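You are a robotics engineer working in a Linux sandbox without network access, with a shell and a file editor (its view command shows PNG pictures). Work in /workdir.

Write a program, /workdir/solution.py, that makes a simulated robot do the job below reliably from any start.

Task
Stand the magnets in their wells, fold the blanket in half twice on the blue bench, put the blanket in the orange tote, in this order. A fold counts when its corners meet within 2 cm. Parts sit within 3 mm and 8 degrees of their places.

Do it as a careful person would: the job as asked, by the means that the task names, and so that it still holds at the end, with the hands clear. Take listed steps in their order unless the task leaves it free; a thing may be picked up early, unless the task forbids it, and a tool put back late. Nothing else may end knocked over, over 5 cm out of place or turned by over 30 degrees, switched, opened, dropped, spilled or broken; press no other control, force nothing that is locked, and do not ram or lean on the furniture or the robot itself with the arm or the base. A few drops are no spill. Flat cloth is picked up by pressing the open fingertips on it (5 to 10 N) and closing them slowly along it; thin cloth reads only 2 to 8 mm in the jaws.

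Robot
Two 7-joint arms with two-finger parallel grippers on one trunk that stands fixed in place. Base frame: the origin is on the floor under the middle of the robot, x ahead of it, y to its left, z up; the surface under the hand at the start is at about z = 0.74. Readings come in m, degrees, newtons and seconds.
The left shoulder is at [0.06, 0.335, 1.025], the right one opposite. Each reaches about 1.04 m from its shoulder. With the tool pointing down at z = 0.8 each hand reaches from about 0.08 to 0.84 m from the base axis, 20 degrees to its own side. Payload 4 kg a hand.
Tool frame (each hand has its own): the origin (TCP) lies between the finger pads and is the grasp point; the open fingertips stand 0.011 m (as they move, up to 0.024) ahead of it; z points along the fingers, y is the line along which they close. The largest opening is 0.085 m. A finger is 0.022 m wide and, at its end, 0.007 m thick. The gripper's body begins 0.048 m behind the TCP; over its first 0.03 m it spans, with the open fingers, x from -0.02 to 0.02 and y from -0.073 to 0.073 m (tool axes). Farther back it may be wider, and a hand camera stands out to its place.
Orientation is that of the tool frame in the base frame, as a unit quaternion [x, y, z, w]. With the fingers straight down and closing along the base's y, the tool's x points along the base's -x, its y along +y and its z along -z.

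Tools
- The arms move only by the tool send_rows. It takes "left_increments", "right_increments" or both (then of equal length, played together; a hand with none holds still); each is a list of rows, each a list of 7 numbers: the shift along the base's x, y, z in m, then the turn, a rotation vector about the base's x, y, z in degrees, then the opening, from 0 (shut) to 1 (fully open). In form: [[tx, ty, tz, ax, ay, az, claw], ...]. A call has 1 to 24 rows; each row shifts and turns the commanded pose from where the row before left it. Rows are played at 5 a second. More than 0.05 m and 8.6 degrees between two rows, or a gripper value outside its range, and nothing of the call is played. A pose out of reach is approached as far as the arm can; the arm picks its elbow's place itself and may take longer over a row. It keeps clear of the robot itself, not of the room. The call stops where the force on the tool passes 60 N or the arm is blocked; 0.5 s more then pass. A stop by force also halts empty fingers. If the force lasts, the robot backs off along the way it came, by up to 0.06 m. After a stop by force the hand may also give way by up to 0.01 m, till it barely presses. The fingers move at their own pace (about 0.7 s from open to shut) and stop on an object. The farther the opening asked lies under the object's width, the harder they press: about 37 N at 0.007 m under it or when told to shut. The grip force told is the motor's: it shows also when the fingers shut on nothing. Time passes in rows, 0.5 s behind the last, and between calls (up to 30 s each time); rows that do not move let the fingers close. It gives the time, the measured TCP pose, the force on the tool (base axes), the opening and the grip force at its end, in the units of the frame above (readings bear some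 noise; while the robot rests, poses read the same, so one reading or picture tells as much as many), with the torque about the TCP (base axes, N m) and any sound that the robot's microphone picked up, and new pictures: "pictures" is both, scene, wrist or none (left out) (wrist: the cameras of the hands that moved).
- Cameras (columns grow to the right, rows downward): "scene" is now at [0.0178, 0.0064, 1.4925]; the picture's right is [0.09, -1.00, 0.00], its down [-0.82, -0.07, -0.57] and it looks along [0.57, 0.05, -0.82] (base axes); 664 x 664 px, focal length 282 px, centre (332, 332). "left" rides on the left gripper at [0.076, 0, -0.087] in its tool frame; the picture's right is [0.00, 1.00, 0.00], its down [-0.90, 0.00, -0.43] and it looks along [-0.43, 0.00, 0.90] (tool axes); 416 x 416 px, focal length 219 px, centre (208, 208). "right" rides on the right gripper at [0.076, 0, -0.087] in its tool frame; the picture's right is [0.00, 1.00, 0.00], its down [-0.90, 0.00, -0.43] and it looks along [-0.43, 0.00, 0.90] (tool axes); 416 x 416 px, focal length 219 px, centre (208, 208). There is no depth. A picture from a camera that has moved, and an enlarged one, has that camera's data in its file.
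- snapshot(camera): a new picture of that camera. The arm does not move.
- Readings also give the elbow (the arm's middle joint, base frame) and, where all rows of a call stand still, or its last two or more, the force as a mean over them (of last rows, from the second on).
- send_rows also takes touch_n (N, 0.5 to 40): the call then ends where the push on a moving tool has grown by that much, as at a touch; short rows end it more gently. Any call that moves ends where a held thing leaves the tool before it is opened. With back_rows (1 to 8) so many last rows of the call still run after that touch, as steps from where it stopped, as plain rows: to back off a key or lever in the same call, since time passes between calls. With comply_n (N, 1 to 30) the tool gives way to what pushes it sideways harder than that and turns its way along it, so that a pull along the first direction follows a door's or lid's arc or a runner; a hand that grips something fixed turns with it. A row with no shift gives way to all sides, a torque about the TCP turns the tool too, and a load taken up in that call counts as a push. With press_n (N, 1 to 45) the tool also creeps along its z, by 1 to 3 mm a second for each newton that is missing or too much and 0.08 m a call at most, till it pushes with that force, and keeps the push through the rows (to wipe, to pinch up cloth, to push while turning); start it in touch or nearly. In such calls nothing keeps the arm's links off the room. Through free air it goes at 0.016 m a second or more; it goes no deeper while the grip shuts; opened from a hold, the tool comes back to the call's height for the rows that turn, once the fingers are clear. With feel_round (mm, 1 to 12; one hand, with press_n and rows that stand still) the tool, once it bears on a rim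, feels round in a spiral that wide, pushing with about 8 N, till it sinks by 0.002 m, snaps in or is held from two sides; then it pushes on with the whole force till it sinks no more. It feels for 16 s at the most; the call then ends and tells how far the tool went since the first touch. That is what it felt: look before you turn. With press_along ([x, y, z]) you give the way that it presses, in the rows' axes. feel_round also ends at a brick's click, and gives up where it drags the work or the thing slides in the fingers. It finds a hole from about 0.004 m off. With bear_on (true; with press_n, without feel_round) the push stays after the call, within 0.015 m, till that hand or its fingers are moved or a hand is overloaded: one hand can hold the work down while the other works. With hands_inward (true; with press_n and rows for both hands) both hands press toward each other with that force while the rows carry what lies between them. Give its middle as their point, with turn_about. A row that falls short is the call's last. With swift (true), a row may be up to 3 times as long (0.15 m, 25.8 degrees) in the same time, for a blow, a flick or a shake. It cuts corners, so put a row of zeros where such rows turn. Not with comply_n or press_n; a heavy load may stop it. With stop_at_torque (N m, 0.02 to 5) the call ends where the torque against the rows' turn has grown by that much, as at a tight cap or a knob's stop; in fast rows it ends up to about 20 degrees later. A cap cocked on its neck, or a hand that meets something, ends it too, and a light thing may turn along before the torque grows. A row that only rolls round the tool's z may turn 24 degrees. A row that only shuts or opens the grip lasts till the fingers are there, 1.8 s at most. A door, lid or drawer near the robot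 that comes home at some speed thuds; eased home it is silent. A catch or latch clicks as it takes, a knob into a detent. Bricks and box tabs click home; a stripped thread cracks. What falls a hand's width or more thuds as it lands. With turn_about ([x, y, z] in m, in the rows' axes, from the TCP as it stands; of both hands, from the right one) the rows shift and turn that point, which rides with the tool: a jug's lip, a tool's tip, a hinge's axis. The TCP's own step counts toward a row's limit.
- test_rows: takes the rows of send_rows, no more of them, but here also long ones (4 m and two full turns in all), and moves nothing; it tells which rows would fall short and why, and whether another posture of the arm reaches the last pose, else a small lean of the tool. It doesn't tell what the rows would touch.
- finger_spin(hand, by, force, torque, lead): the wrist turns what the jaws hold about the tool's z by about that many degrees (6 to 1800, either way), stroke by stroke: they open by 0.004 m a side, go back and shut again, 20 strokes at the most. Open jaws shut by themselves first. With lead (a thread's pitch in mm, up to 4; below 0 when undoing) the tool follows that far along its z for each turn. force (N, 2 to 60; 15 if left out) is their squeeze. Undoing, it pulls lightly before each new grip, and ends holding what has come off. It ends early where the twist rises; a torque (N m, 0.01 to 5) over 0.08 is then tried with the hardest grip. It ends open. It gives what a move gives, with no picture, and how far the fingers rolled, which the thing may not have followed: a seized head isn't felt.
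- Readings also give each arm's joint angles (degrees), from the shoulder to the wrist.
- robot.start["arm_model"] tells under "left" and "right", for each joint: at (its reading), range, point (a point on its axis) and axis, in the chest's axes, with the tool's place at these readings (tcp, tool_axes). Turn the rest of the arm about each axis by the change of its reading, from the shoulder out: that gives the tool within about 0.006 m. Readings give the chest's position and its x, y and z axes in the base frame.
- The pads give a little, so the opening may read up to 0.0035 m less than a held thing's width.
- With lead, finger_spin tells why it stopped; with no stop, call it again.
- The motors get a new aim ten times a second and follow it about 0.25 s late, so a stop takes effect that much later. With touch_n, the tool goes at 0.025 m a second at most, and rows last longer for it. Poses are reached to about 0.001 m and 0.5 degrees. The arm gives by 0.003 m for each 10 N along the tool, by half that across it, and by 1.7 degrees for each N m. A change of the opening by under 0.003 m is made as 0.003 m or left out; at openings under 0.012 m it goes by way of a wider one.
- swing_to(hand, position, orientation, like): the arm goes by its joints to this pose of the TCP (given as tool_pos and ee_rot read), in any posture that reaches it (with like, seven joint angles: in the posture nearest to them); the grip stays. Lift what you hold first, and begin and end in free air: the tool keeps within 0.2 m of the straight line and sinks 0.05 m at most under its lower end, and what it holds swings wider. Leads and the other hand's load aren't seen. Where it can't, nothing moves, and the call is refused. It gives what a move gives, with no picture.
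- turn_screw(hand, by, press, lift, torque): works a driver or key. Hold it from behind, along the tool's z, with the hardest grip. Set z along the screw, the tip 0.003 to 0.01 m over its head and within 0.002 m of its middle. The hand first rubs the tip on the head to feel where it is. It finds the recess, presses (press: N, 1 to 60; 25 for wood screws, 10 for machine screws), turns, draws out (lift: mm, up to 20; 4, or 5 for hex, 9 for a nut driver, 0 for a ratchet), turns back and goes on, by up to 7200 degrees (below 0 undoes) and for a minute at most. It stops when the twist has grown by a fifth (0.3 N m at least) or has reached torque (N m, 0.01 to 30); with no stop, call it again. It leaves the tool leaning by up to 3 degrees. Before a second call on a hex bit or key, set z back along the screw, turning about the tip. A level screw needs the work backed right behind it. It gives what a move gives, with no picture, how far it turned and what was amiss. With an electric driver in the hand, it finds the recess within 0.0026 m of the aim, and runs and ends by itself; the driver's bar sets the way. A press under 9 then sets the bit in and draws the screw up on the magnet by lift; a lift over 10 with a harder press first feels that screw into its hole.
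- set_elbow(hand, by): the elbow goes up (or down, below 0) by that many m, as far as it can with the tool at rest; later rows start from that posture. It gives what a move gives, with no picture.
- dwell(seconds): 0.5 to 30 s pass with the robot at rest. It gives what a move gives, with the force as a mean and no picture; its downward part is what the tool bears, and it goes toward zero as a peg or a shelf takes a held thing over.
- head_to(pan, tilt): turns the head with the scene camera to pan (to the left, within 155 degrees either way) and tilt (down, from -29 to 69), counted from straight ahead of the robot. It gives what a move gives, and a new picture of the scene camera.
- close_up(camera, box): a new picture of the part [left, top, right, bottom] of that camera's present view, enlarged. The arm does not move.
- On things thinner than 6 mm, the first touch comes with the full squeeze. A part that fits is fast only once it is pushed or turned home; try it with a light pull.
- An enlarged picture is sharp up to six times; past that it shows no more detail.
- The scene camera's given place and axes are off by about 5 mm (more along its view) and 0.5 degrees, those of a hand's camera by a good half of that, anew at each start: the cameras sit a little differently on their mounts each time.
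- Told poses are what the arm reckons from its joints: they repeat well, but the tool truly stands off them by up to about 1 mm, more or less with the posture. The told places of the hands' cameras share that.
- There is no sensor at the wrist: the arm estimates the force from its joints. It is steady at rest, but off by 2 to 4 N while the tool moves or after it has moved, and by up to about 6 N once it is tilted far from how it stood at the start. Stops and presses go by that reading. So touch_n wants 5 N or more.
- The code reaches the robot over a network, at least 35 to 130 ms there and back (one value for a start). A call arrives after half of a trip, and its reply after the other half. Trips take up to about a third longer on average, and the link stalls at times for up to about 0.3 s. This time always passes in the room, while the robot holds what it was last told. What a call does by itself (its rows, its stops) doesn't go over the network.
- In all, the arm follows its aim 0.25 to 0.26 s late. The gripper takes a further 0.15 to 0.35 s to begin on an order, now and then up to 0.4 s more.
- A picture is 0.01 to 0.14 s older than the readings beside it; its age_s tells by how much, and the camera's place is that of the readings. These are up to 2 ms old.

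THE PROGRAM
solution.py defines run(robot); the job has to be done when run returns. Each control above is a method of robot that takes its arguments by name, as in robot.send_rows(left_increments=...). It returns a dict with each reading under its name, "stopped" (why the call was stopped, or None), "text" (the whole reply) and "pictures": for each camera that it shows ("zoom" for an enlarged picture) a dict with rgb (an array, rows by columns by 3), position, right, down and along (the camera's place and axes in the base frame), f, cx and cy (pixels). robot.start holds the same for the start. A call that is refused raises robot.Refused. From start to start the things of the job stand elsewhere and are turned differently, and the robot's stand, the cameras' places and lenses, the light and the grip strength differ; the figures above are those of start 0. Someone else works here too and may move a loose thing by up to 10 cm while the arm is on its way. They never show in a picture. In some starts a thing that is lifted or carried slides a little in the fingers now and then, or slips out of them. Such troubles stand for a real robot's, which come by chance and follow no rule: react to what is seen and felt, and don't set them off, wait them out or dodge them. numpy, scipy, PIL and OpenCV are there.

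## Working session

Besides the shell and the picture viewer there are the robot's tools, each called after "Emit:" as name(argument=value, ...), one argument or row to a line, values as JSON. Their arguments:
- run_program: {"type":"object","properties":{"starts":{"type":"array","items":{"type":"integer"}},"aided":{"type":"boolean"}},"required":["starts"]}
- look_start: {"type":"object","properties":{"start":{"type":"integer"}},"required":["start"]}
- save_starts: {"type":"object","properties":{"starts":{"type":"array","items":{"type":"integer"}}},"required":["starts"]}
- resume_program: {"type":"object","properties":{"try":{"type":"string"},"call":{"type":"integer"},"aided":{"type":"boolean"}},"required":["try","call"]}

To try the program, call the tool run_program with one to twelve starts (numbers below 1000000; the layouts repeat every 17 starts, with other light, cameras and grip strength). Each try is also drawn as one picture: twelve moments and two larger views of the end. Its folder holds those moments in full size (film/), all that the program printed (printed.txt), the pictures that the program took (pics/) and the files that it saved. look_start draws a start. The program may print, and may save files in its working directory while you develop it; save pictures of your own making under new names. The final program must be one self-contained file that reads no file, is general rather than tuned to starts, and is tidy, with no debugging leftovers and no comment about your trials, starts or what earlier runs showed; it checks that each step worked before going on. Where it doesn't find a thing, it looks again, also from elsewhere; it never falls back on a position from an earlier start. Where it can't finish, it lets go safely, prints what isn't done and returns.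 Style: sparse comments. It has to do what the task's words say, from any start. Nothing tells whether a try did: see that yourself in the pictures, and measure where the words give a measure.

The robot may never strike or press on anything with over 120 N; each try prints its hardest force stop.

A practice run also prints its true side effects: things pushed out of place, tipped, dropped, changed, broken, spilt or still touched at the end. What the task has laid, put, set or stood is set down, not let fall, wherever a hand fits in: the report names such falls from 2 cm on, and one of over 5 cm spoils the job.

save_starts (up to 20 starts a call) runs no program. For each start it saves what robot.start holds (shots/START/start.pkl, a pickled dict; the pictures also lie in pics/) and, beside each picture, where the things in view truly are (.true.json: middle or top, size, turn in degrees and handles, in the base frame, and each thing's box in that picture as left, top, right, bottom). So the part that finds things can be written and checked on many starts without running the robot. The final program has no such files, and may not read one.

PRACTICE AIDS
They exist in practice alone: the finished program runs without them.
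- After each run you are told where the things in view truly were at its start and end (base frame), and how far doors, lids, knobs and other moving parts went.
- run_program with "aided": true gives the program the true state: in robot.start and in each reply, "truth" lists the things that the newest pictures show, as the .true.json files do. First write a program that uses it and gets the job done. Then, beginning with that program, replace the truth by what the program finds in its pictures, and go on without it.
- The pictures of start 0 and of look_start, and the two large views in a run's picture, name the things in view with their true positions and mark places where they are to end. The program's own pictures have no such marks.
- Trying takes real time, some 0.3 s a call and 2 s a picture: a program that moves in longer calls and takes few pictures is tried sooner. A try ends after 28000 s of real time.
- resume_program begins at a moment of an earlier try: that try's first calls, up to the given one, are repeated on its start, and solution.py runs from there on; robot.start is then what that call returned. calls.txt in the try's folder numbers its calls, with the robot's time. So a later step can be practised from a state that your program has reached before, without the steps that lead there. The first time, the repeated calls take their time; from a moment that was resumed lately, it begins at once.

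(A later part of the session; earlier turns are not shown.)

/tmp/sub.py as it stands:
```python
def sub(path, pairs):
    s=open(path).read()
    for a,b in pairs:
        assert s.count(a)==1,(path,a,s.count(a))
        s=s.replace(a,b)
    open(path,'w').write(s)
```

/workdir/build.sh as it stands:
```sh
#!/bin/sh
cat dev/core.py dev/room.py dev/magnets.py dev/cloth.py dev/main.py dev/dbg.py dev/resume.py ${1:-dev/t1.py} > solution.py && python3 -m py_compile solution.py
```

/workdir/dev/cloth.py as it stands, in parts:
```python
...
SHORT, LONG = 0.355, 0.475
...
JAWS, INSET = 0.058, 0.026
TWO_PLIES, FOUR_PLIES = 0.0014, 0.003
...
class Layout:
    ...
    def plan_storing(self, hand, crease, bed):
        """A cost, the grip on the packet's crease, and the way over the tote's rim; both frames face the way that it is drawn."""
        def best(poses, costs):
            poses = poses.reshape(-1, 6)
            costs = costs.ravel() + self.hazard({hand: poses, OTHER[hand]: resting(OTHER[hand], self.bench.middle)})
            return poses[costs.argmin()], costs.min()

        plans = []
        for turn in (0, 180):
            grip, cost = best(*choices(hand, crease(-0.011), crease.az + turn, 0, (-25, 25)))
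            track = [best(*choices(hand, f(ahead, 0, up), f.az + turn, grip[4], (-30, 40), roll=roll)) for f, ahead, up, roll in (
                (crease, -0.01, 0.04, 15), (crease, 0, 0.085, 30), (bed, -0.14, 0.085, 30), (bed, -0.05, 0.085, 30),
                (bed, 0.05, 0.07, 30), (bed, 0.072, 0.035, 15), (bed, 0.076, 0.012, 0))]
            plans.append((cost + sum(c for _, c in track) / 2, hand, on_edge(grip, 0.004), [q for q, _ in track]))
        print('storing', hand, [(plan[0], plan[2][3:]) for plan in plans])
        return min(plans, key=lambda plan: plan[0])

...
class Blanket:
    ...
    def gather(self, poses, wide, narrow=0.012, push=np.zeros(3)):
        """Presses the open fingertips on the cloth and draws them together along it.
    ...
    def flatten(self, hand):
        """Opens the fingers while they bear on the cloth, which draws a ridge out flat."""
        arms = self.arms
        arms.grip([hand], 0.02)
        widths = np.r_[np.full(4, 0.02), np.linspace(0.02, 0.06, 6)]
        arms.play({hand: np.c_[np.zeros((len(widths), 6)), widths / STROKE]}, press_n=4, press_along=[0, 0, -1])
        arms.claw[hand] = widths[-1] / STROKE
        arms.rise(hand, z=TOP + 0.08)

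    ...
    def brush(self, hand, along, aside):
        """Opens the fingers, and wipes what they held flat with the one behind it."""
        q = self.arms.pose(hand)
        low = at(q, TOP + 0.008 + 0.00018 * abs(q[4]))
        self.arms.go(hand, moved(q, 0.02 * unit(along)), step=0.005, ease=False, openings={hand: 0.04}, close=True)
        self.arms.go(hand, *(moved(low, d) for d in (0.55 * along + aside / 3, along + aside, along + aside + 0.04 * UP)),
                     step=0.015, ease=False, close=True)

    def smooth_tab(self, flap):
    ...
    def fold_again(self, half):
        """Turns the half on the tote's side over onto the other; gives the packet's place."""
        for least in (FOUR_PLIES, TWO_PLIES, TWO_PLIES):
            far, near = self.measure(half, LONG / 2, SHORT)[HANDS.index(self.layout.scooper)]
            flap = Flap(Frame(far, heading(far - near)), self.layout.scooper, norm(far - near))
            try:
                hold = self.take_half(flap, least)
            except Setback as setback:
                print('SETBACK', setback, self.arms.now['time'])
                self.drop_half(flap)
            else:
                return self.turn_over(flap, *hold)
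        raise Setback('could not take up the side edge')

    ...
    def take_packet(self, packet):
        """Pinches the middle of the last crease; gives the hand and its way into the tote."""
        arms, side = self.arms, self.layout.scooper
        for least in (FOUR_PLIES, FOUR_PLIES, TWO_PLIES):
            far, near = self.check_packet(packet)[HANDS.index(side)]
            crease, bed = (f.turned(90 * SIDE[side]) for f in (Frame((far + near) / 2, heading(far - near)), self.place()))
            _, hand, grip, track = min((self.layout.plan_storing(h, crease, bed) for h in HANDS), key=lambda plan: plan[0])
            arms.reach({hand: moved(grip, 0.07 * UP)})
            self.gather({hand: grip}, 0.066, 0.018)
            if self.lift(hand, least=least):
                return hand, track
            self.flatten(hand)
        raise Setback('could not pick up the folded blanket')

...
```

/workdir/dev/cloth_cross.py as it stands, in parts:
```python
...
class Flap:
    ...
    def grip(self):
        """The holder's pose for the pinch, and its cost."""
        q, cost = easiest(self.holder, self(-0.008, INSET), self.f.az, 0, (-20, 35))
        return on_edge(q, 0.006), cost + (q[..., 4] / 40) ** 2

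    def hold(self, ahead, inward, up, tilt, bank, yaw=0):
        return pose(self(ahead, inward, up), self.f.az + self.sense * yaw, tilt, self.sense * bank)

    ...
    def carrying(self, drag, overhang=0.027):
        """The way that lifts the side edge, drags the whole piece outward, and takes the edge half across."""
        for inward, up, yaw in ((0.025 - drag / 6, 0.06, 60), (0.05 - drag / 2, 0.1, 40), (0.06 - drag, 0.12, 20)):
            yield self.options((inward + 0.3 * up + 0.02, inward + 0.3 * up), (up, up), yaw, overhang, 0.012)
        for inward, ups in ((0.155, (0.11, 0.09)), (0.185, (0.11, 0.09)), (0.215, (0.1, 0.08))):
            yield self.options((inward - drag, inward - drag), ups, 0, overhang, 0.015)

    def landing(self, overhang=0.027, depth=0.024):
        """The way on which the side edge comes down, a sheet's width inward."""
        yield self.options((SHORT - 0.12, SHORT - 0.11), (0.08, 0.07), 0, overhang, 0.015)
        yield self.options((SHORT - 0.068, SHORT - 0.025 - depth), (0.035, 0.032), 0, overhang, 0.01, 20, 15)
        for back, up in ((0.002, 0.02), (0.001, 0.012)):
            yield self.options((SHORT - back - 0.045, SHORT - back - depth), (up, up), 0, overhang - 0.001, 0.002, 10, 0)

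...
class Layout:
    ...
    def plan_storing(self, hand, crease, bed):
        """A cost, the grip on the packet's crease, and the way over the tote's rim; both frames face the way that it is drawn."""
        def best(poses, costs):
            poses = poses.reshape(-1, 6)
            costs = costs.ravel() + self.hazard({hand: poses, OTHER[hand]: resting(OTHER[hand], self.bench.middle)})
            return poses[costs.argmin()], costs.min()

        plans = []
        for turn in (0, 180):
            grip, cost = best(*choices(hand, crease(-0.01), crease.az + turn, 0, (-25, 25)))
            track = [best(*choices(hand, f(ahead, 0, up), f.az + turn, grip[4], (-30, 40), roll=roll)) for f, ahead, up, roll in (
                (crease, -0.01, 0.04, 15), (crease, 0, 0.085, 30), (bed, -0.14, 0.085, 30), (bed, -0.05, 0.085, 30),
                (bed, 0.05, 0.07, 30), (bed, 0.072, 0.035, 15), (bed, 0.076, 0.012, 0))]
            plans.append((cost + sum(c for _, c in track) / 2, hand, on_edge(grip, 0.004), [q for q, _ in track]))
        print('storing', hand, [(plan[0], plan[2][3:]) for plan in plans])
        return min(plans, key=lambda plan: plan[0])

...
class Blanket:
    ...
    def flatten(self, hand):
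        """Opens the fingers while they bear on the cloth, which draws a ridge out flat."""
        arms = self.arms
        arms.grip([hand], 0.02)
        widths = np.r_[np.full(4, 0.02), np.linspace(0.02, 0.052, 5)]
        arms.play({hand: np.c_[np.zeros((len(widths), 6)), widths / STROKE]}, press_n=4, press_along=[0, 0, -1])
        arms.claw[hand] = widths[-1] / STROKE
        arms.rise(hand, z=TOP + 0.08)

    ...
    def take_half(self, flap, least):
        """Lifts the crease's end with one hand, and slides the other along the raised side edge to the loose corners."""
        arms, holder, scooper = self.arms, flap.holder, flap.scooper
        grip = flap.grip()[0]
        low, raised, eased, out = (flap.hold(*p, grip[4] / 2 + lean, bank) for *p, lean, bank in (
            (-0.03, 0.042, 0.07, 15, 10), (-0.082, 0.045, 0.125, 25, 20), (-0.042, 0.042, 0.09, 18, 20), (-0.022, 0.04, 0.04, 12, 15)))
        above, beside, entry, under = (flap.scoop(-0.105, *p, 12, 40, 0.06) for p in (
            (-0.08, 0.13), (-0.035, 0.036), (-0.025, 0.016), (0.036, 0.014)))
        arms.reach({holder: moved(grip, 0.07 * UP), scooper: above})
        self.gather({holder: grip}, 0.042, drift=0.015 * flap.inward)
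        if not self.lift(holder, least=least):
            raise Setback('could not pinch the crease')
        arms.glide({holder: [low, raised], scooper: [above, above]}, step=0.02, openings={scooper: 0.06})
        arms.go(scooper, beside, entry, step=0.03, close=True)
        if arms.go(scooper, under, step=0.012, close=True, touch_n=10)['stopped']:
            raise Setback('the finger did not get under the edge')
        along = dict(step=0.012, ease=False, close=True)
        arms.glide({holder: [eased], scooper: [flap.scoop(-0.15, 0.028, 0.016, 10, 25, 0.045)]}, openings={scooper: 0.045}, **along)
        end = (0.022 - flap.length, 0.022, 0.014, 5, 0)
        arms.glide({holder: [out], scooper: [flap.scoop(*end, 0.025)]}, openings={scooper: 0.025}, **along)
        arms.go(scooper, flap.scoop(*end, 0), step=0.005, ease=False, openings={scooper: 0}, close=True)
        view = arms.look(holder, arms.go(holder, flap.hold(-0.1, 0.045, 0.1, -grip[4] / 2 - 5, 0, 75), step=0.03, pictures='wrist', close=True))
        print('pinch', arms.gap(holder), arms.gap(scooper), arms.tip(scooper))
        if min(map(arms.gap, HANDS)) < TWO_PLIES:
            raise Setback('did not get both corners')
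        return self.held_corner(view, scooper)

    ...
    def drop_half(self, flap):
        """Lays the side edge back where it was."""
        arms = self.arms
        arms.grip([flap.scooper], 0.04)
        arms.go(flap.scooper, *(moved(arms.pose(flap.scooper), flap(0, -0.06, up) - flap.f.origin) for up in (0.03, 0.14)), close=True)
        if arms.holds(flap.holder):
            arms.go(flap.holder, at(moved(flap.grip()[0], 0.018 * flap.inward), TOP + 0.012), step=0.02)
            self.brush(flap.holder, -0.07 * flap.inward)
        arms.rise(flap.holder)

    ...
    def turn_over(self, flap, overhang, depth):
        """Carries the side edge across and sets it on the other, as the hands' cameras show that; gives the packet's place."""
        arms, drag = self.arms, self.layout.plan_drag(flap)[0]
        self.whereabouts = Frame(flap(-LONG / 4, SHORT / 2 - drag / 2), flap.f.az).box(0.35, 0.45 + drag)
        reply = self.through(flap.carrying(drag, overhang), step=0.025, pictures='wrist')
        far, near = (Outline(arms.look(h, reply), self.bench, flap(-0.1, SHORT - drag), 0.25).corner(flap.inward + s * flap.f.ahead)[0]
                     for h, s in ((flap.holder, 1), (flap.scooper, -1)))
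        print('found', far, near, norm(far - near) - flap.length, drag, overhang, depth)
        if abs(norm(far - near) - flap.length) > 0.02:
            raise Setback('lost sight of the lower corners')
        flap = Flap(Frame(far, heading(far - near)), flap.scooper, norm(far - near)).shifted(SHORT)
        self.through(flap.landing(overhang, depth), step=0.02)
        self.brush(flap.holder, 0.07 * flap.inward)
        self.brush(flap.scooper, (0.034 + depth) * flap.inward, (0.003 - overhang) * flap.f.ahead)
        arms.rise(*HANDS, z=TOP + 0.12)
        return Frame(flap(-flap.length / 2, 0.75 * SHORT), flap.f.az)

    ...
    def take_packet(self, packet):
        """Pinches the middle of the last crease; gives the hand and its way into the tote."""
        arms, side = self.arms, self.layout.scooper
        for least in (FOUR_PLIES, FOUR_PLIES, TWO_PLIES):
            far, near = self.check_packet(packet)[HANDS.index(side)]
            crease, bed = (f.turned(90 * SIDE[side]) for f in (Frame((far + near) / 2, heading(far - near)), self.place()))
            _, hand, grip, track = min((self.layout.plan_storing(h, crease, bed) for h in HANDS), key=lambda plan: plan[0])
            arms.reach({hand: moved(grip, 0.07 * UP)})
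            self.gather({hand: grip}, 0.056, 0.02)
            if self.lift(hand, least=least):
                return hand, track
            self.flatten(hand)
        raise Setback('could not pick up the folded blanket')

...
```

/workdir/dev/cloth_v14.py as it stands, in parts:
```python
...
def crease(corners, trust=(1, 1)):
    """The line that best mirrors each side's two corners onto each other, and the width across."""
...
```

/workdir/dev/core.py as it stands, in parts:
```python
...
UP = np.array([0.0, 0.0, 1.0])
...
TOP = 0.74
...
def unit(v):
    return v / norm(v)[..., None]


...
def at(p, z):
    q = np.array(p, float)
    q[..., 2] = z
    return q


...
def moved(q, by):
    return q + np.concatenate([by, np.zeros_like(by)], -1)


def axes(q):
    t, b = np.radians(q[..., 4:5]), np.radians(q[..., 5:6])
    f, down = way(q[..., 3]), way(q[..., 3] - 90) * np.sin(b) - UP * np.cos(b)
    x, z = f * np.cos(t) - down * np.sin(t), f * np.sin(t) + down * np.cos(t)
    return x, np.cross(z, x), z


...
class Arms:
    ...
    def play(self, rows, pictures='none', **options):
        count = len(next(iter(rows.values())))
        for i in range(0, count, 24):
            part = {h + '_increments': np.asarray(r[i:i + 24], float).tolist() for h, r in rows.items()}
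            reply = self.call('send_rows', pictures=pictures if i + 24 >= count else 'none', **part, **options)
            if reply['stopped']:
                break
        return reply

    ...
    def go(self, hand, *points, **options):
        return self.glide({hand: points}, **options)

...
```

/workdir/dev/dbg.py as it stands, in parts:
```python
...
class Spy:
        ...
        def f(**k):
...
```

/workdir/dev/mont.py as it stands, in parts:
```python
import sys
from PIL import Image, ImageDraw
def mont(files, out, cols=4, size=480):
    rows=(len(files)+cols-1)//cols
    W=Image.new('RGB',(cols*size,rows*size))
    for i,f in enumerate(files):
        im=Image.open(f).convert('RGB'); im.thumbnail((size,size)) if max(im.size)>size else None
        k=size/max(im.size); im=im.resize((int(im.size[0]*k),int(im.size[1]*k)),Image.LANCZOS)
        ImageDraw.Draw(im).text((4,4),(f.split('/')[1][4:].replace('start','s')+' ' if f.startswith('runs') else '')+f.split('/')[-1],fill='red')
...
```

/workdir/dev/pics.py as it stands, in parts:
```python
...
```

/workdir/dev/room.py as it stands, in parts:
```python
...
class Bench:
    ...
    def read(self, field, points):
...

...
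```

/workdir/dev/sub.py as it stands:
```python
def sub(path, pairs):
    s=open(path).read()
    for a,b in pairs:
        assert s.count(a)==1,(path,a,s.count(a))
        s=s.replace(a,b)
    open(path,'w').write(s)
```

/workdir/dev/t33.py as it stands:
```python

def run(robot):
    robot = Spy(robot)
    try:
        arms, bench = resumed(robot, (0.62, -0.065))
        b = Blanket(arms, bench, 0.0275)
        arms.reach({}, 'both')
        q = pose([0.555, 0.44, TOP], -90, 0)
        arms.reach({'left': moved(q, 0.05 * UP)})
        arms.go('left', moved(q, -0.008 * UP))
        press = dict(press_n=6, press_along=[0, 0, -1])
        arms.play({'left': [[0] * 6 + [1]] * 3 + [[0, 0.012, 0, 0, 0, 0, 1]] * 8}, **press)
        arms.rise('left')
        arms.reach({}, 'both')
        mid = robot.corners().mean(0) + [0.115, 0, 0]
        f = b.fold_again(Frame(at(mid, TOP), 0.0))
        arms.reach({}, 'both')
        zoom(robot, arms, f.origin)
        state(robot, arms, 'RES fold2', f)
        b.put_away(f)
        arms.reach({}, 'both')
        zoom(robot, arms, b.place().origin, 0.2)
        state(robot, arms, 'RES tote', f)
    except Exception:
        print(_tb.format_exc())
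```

```bash
cd /workdir; cp dev/cloth.py dev/cloth_roll.py; cp dev/cloth_cross.py dev/cloth.py; cat > /tmp/e4.py <<'EOF'
exec(open('dev/sub.py').read())
sub('dev/cloth.py', [
('''self(-0.008, INSET), self.f.az, 0, (-20, 35))''', '''self(-0.009, 0.035), self.f.az, 0, (-20, 35))'''),
('''        self.gather({holder: grip}, 0.042, drift=0.015 * flap.inward)''', '''        self.gather({holder: grip}, 0.062, drift=0.022 * flap.inward)'''),
('''(-0.03, 0.042, 0.07, 15, 10), (-0.082, 0.045, 0.125, 25, 20), (-0.042, 0.042, 0.09, 18, 20), (-0.022, 0.04, 0.04, 12, 15)))''',
 '''(-0.024, 0.055, 0.06, 15, 10), (-0.058, 0.052, 0.1, 25, 20), (-0.04, 0.052, 0.075, 18, 20), (-0.028, 0.052, 0.04, 12, 15)))'''),
('''flap.hold(-0.1, 0.045, 0.1, ''', '''flap.hold(-0.1, 0.06, 0.1, '''),
('''(inward + 0.3 * up + 0.02, inward + 0.3 * up)''', '''(inward + 0.3 * up + 0.035, inward + 0.3 * up)'''),
('''((0.155, (0.11, 0.09)), (0.185, (0.11, 0.09)), (0.215, (0.1, 0.08)))''', '''((0.155, (0.1, 0.09)), (0.185, (0.1, 0.09)), (0.215, (0.095, 0.08)))'''),
('''(SHORT - 0.12, SHORT - 0.11), (0.08, 0.07)''', '''(SHORT - 0.125, SHORT - 0.11), (0.075, 0.07)'''),
('''(SHORT - 0.068, SHORT - 0.025 - depth)''', '''(SHORT - 0.085, SHORT - 0.025 - depth)'''),
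('''SHORT - back - 0.045,''', '''SHORT - back - 0.062,'''),
('''        self.brush(flap.holder, 0.07 * flap.inward)''', '''        self.brush(flap.holder, 0.09 * flap.inward)'''),
('''0.018 * flap.inward), TOP + 0.012)''', '''0.022 * flap.inward), TOP + 0.012)'''),
('''self.brush(flap.holder, -0.07 * flap.inward)''', '''self.brush(flap.holder, -0.08 * flap.inward)'''),
('''        low = at(q, TOP + 0.008 + 0.00018 * abs(q[4]))
        self.arms.go(hand, moved(q, 0.02 * unit(along)), step=0.005, ease=False, openings={hand: 0.04}, close=True)
        self.arms.go(hand, *(moved(low, d) for d in (0.55 * along + aside / 3, along + aside, along + aside + 0.04 * UP)),
                     step=0.015, ease=False, close=True)
''', '''        lean = np.r_[0, 0, 0.0004, 0, 0, axes(q)[1] @ unit(along)]
        low = at(q, TOP + 0.008 + 0.00018 * abs(q[4]))
        self.arms.go(hand, moved(q, 0.02 * unit(along)) + 3 * lean, step=0.005, ease=False, openings={hand: 0.04}, close=True)
        self.arms.go(hand, moved(low, 0.55 * along + aside / 3) + 6 * lean, moved(low, along + aside) + 10 * lean,
                     moved(low, along + aside + 0.04 * UP) + 15 * lean, step=0.015, ease=False, close=True)
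'''),
('''            self.gather({hand: grip}, 0.056, 0.02)''', '''            self.gather({hand: grip}, 0.066, 0.018)'''),
('''np.linspace(0.02, 0.052, 5)''', '''np.linspace(0.02, 0.06, 6)'''),
('''crease(-0.01), crease.az + turn''', '''crease(-0.011), crease.az + turn'''),
('''for least in (FOUR_PLIES, TWO_PLIES, TWO_PLIES):
            far, near = self.measure''', '''for least in (TWO_PLIES, TWO_PLIES, TWO_PLIES):
            far, near = self.measure'''),
])
sub('dev/t33.py', [("[[0, 0.012, 0, 0, 0, 0, 1]] * 8", "[[0, 0.012, 0, 0, 0, 0, 1]] * 6")])
EOF
python3 /tmp/e4.py; ./build.sh dev/t33.py
```

```text
(no output)
```

Emit:
resume_program(
  try="068_start53",
  call=63,
  aided=true,
)

```text
start 53: the program ran to its end; ended at 293 s after 44 calls; force stops 0; side effects: none; picture: runs/085_start53/film.png
truly, at the start (base frame, m): magnet middle [0.494, -0.23, 0.757], turned -92.0 degrees; magnet middle [0.55, -0.253, 0.757], turned 2.0 degrees; magnet middle [0.622, -0.236, 0.757], turned -80.0 degrees; magnet middle [0.886, -0.148, 0.757], turned -121.0 degrees; magnet middle [0.778, -0.253, 0.757], turned -119.0 degrees; blanket middle [0.64, 0.321, 0.765], its own corners [[0.501, 0.353, 0.741], [0.606, 0.287, 0.741], [0.72, 0.382, 0.741], [0.679, 0.27, 0.756]], 19% lying open; blue bench top [0.725, 0.434, 0.74], turned 90.0 degrees; orange tote top [0.648, -0.065, 0.744], turned -90.0 degrees; small wire spool middle [0.55, -0.428, 0.769], turned -90.0 degrees; tote middle [0.62, -0.065, 0.756], turned -90.0 degrees; spool washer middle [0.66, -0.385, 0.745], turned -90.0 degrees; brake disc middle [0.66, -0.46, 0.745], turned -90.0 degrees
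truly, at the end (base frame, m): magnet middle [0.494, -0.23, 0.757], turned -92.0 degrees; magnet middle [0.55, -0.253, 0.757], turned 2.0 degrees; magnet middle [0.622, -0.236, 0.757], turned -80.0 degrees; magnet middle [0.886, -0.148, 0.757], turned -121.0 degrees; magnet middle [0.778, -0.253, 0.757], turned -119.0 degrees; blanket middle [0.64, -0.057, 0.753], its own corners [[0.565, 0.043, 0.745], [0.554, 0.026, 0.748], [0.564, 0.042, 0.753], [0.553, 0.031, 0.745]], 21% lying open; blue bench top [0.725, 0.434, 0.74], turned 90.0 degrees; orange tote top [0.648, -0.065, 0.744], turned -90.0 degrees; tote middle [0.62, -0.065, 0.756], turned -90.0 degrees; fire grate middle [0.48, 0.7, 0.752], turned 0.0 degrees; spool washer middle [0.66, -0.385, 0.745], turned -90.0 degrees; flue top middle [0.6, 0.697, 0.75], turned -90.0 degrees; small wire spool middle [0.55, -0.428, 0.769], turned -90.0 degrees; firebrick liner middle [0.74, 0.674, 0.803], turned -90.0 degrees; firebrick liner middle [0.74, 0.726, 0.803], turned -90.0 degrees; brake disc middle [0.66, -0.46, 0.745], turned -90.0 degrees
```

```bash
cd /workdir; grep -v '^     >' runs/085_start53/log.txt | sed 's/send_rows //; s/<fold_again[^ ]*//; s/real=[0-9]*//; s/q\[[^]]*\]//g' | cut -c1-200 | sed -n 12,150p | grep -v "room\|TRUE\|snapshot"
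```

```text
[7] reach<view_at<overlook<inspect<measure t=211.1  left | l [0.515  0.362  1.0293] F[1.7, -0.7, -2.6] gap 0.0849 g0.0 
## shift left None [0.9951 1.     0.977 ]
## size [-4.5164 -5.121 ] [-0.8578  3.1167] [1.5563 0.7709 0.7921 0.9768] [0.6746 0.5339 0.4417 0.5402 0.6656 0.1799 0.4333 0.1822]
[8] reach<take_half t=214.4   | l [0.6565 0.2157 0.8104] F[-0.5, -2.0, -0.4] gap 0.0849 g0.0  | r [0.5422 0.1236 0.8818] F[1.3, 2.0, 2.9] gap 0.0851 g0.0 
[9] gather<take_half t=216.0   | l [0.6571 0.2146 0.7399] F[1.2, -1.7, 0.3] gap 0.0621 g0.0 
[10] gather<take_half t=217.3   | l [0.6587 0.2144 0.7356] F[-0.6, -1.0, 6.3] gap 0.0623 g2.0 
[11] gather<take_half t=219.5   | l [0.6596 0.2343 0.7418] F[1.0, -3.6, 8.1] gap 0.0113 g1.0 
     c [[0.452, 0.536, 0.741], [0.454, 0.179, 0.741], [0.452, 0.172, 0.741], [0.447, 0.527, 0.741]] open 0.48 top 0.764
## pinch [(0.0113, 8.1)]
[12] lift<take_half t=221.1   | l [0.6583 0.2361 0.7417] F[2.5, -1.7, 3.5] gap 0.0037 g29.8 
     c [[0.452, 0.536, 0.741], [0.455, 0.179, 0.741], [0.453, 0.172, 0.741], [0.447, 0.527, 0.741]] open 0.48 top 0.764
## lifted [(0.0037, 29.8)]
[13] lift<take_half t=222.1   | l [0.6569 0.2367 0.7615] F[1.8, -0.8, -1.1] gap 0.0037 g29.8 
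     c [[0.452, 0.536, 0.741], [0.456, 0.179, 0.741], [0.454, 0.172, 0.741], [0.447, 0.527, 0.741]] open 0.48 top 0.787
## lifted [(0.0037, 29.8)]
[14] take_half t=224.4   | l [0.608  0.2323 0.84  ] F[1.9, -0.8, -3.0] gap 0.0032 g29.6  | r [0.5423 0.1229 0.8818] F[2.2, 2.1, 2.7] gap 0.0605 g0.0 
     c [[0.464, 0.529, 0.741], [0.443, 0.173, 0.741], [0.441, 0.166, 0.741], [0.458, 0.521, 0.741]] open 0.42 top 0.855
[15] take_half t=226.6   | r [0.543  0.1779 0.7673] F[0.3, 0.5, 2.5] gap 0.0605 g0.0 
[16] take_half t=229.9   | r [0.5429 0.239  0.7667] F[1.1, 0.6, 1.4] gap 0.0605 g0.0 
[17] take_half t=231.4   | l [0.626  0.2331 0.815 ] F[0.8, -1.4, -2.5] gap 0.0032 g29.6  | r [0.5076 0.2256 0.769 ] F[1.4, 1.8, 2.4] gap 0.0453 g0.0 
     c [[0.464, 0.529, 0.741], [0.44, 0.173, 0.741], [0.436, 0.166, 0.745], [0.458, 0.521, 0.741]] open 0.44 top 0.83
[18] take_half t=233.4   | l [0.6388 0.2315 0.7794] F[2.1, -2.3, -0.9] gap 0.0032 g29.4  | r [0.4552 0.2122 0.7633] F[2.3, 0.4, 2.1] gap 0.0248 g0.2 
     c [[0.464, 0.529, 0.741], [0.434, 0.184, 0.772], [0.433, 0.177, 0.777], [0.458, 0.521, 0.741]] open 0.45 top 0.797
[19] take_half t=234.6   | r [0.4561 0.2048 0.7543] F[0.3, 2.4, 2.5] gap 0.0028 g29.8 
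     c [[0.464, 0.529, 0.741], [0.437, 0.184, 0.771], [0.436, 0.177, 0.778], [0.458, 0.521, 0.741]] open 0.45 top 0.798
[20] take_half t=237.9  left | l [0.5664 0.2407 0.8406] F[1.5, -1.1, -1.2] gap 0.0032 g29.4 
     c [[0.49, 0.512, 0.741], [0.437, 0.184, 0.771], [0.437, 0.177, 0.778], [0.483, 0.504, 0.741]] open 0.36 top 0.865
## pinch 0.0032 0.0028 [0.4562 0.2048 0.7541]
## cloth [8 7 6 6 5 6 6 6 5 5 5 5 4 3 3 2 1 1 0 0 0 0 0 0 0 0 0 0 0 0 0 0 0 0 0 0 0 0 0 0 0 0 0 0 0 0 0 0 0 0] [ 9 18 16 15 12  8  4  2  0  0  0  0  0  0  0  0  0  0  0  0  0  0  0  0  0  0  0  0  0  
[21] through<turn_over t=243.7  right+left | l [0.638  0.1553 0.8356] F[1.7, -1.9, -2.4] gap 0.0032 g30.0  | r [0.4507 0.1573 0.8193] F[0.4, -1.1, 0.1] gap 0.0028 g29.8 
     c [[0.434, 0.305, 0.741], [0.426, 0.157, 0.841], [0.429, 0.158, 0.849], [0.43, 0.296, 0.741]] open 0.3 top 0.852
## follow [0.0032, 0.0028]
## found [0.6678 0.306  0.74  ] [0.4347 0.3024 0.74  ] 0.0006884230439634931 0.24 0.018500000000000003 0.018000000000000002
[22] through<turn_over t=246.8   | l [0.6548 0.244  0.757 ] F[-2.8, 1.8, 8.6] gap 0.0032 g29.6  | r [0.4577 0.2828 0.7576] F[4.0, -3.3, 7.2] gap 0.0028 g29.9 
     c [[0.438, 0.324, 0.741], [0.437, 0.282, 0.783], [0.441, 0.283, 0.79], [0.433, 0.315, 0.742]] open 0.25 top 0.79
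## follow [0.0032, 0.0028]
[23] brush<turn_over t=248.4   | l [0.6547 0.2623 0.7528] F[0.3, -1.5, -0.6] gap 0.0405 g0.0 
     c [[0.444, 0.332, 0.741], [0.432, 0.283, 0.779], [0.436, 0.284, 0.785], [0.439, 0.323, 0.741]] open 0.25 top 0.785
[24] brush<turn_over t=250.6   | l [0.6532 0.3337 0.7947] F[1.2, 0.1, -0.7] gap 0.0405 g0.0 
     c [[0.444, 0.331, 0.741], [0.432, 0.283, 0.779], [0.436, 0.284, 0.785], [0.439, 0.322, 0.742]] open 0.25 top 0.785
[25] brush<turn_over t=252.2   | r [0.4525 0.304  0.7538] F[0.9, 0.4, 0.0] gap 0.04 g0.0 
     c [[0.443, 0.335, 0.741], [0.443, 0.316, 0.778], [0.45, 0.319, 0.781], [0.438, 0.327, 0.741]] open 0.26 top 0.781
[26] brush<turn_over t=254.0   | r [0.437  0.3346 0.795 ] F[-2.2, -0.6, -0.1] gap 0.04 g0.1 
     c [[0.443, 0.336, 0.741], [0.436, 0.331, 0.749], [0.443, 0.342, 0.747], [0.437, 0.327, 0.742]] open 0.26 top 0.767
[27] rise<turn_over t=255.6   | l [0.6539 0.3343 0.8609] F[2.7, -0.5, -1.5] gap 0.0405 g0.0  | r [0.4368 0.3346 0.8605] F[-0.5, -0.5, -1.4] gap 0.04 g0.0 
[28] reach t=259.7  scene+right+left | l [0.4352 0.6647 1.0595] F[1.6, -1.0, -1.9] gap 0.0851 g0.1  | r [ 0.5563 -0.2764  1.0596] F[-0.6, 2.8, -2.4] gap 0.0851 g0.1 
[30] close_up zoom t=None  zoom
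## RES fold2 [[3, 2, -4], [-4, -3, 4], [3, 8, 2], [-3, -7, -3]] worst 17 mid [440, 334, 745] [0.0851, 0.0851] 0.767 0.26
[31] reach<view_at<overlook<survey_tote<put_away t=262.1  right | r [ 0.5892 -0.0906  1.0975] F[1.7, 0.1, -1.8] gap 0.0851 g0.0 
## shift right None [0.9665 1.     0.9907]
## tote [ 0.6182 -0.0651  0.74  ] 0.11670277267694473 0.34453168511390686 0.22787722945213318 True
[32] reach<view_at<overlook<inspect<measure t=265.6  right+left | l [0.5132 0.2246 0.9949] F[2.5, -1.6, -0.5] gap 0.0851 g0.0  | r [ 0.5566 -0.2767  1.0594] F[0.9, 2.6, 0.3] gap 0.0851 g0.1 
## shift left None [0.9951 1.     0.977 ]
## size [-0.6809  2.918 ] [1.6975 7.2276] [0.9401 1.5535 1.7514 0.8468] [0.6709 0.3085 0.4359 0.3379 0.6488 0.1342 0.4096 0.1586]
## storing left [(0.33554764594967684, array([-95.8322,   0.    ,   0.    ])), (0.574599583609514, array([84.1678, -5.    ,  0.    ]))]
## storing right [(0.9895198359581086, array([-95.8322, -25.    ,   0.    ])), (0.08432394444556236, array([84.1678, 10.    ,  0.    ]))]
[33] reach<take_packet<put_away t=269.5   | l [0.4356 0.6659 1.0598] F[2.6, -0.5, -1.8] gap 0.0851 g0.0  | r [0.5307 0.1612 0.8101] F[-0.1, 0.5, -1.6] gap 0.0851 g0.0 
[34] gather<take_packet<put_away t=271.1   | r [0.5316 0.1614 0.7424] F[0.3, 0.7, 1.7] gap 0.0665 g0.4 
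     c [[0.442, 0.336, 0.741], [0.435, 0.33, 0.745], [0.442, 0.342, 0.748], [0.437, 0.328, 0.742]] open 0.26 top 0.769
[35] gather<take_packet<put_away t=272.4   | r [0.532  0.1619 0.7383] F[-0.4, -1.3, 6.9] gap 0.0667 g1.4 
     c [[0.442, 0.336, 0.741], [0.435, 0.33, 0.745], [0.442, 0.343, 0.748], [0.437, 0.328, 0.742]] open 0.26 top 0.765
[36] gather<take_packet<put_away t=274.8   | r [0.5337 0.1631 0.7446] F[2.5, 0.1, 8.0] gap 0.0189 g3.4 
     c [[0.439, 0.334, 0.741], [0.432, 0.325, 0.745], [0.438, 0.34, 0.748], [0.435, 0.325, 0.742]] open 0.25 top 0.77
## pinch [(0.0189, 8.0)]
[37] lift<take_packet<put_away t=276.4   | r [0.5319 0.1632 0.7449] F[-0.2, -1.9, 8.4] gap 0.0071 g17.6 
     c [[0.44, 0.333, 0.741], [0.433, 0.324, 0.745], [0.438, 0.339, 0.748], [0.435, 0.324, 0.742]] open 0.24 top 0.768
## lifted [(0.0071, 17.6)]
[38] lift<take_packet<put_away t=277.3   | r [0.5305 0.1615 0.7625] F[1.4, 1.0, -1.2] gap 0.0064 g15.4 
     c [[0.44, 0.33, 0.741], [0.433, 0.322, 0.745], [0.439, 0.336, 0.748], [0.435, 0.321, 0.742]] open 0.23 top 0.782
## lifted [(0.0064, 15.4)]
[39] put_away t=282.7   | r [ 0.6462 -0.1385  0.7727] F[1.2, -0.3, -1.4] gap 0.0064 g14.8 
     c [[0.568, 0.039, 0.745], [0.56, 0.023, 0.749], [0.57, 0.038, 0.753], [0.559, 0.026, 0.745]] open 0.18 top 0.792
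[40] put_away t=283.7   | r [ 0.646  -0.1412  0.757 ] F[-0.5, 0.7, 1.6] gap 0.0064 g15.0 
     c [[0.567, 0.039, 0.745], [0.557, 0.021, 0.748], [0.567, 0.037, 0.753], [0.557, 0.027, 0.745]] open 0.19 top 0.785
## follow [0.0851, 0.0064]
[41] grip<flatten<put_away t=284.8   | r [ 0.6459 -0.1411  0.7559] F[-0.8, 1.3, 1.9] gap 0.0205 g0.1 
     c [[0.566, 0.041, 0.745], [0.556, 0.023, 0.748], [0.566, 0.039, 0.753], [0.555, 0.028, 0.745]] open 0.2 top 0.785
[42] flatten<put_away t=288.6   | r [ 0.6464 -0.1409  0.7438] F[-0.9, -0.9, 3.3] gap 0.0605 g0.2 
     c [[0.565, 0.043, 0.745], [0.554, 0.026, 0.748], [0.564, 0.042, 0.753], [0.553, 0.031, 0.745]] open 0.21 top 0.781
[43] rise<flatten<put_away t=290.2   | r [ 0.6464 -0.1415  0.8201] F[-0.6, 0.5, -0.7] gap 0.0605 g0.0 
[44] reach<view_at<overlook<inspect<measure t=292.9  right | r [ 0.6142 -0.0905  0.9642] F[0.6, -1.0, -1.4] gap 0.0851 g0.1 
## shift right None [0.9665 1.     0.9907]
## size [-84.7033   4.2523] [ 7.1413 18.617 ] [ 2.5443  1.2299 13.8904  7.7314] [ 0.7058  0.0243  0.5539  0.0404  0.7638 -0.1473  0.5221 -0.1496]
## Traceback (most recent call last):
  File "solution.py", line 1990, in run
    b.put_away(f)
    ~~~~~~~~~~^^^
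  File "solution.py", line 1856, in put_away
    self.check_packet(self.place(), TOP + FLOOR + 0.002)
    ~~~~~~~~~~~~~~~~~^^^^^^^^^^^^^^^^^^^^^^^^^^^^^^^^^^^
  File "solution.py", line 1830, in check_packet
    corners = self.measure(f, LONG / 2, PACKET, z)
  File "solution.py", line 1698, in measure
    raise Setback('the blanket does not lie as it should')
<run_path>.Setback: the blanket does not lie as it should
```

```bash
cd /workdir; ls runs/085_start53/pics | grep png | tr '\n' ' '; python3 dev/mont.py v/a.png 3 520 $(python3 dev/pics.py 085 'take_half|through|measure|zoom' | tr ' ' '\n' | grep -v scene | tail -9)
```

```text
087_left.png 087_right.png 088_left.png 088_right.png 088_scene.png 094_left.png 094_scene.png 095_left.png 110_left.png 111_left.png 111_right.png 119_left.png 119_right.png 119_scene.png 120_scene.png 121_zoom.png 122_right.png 123_left.png 123_right.png 137_right.png 
```

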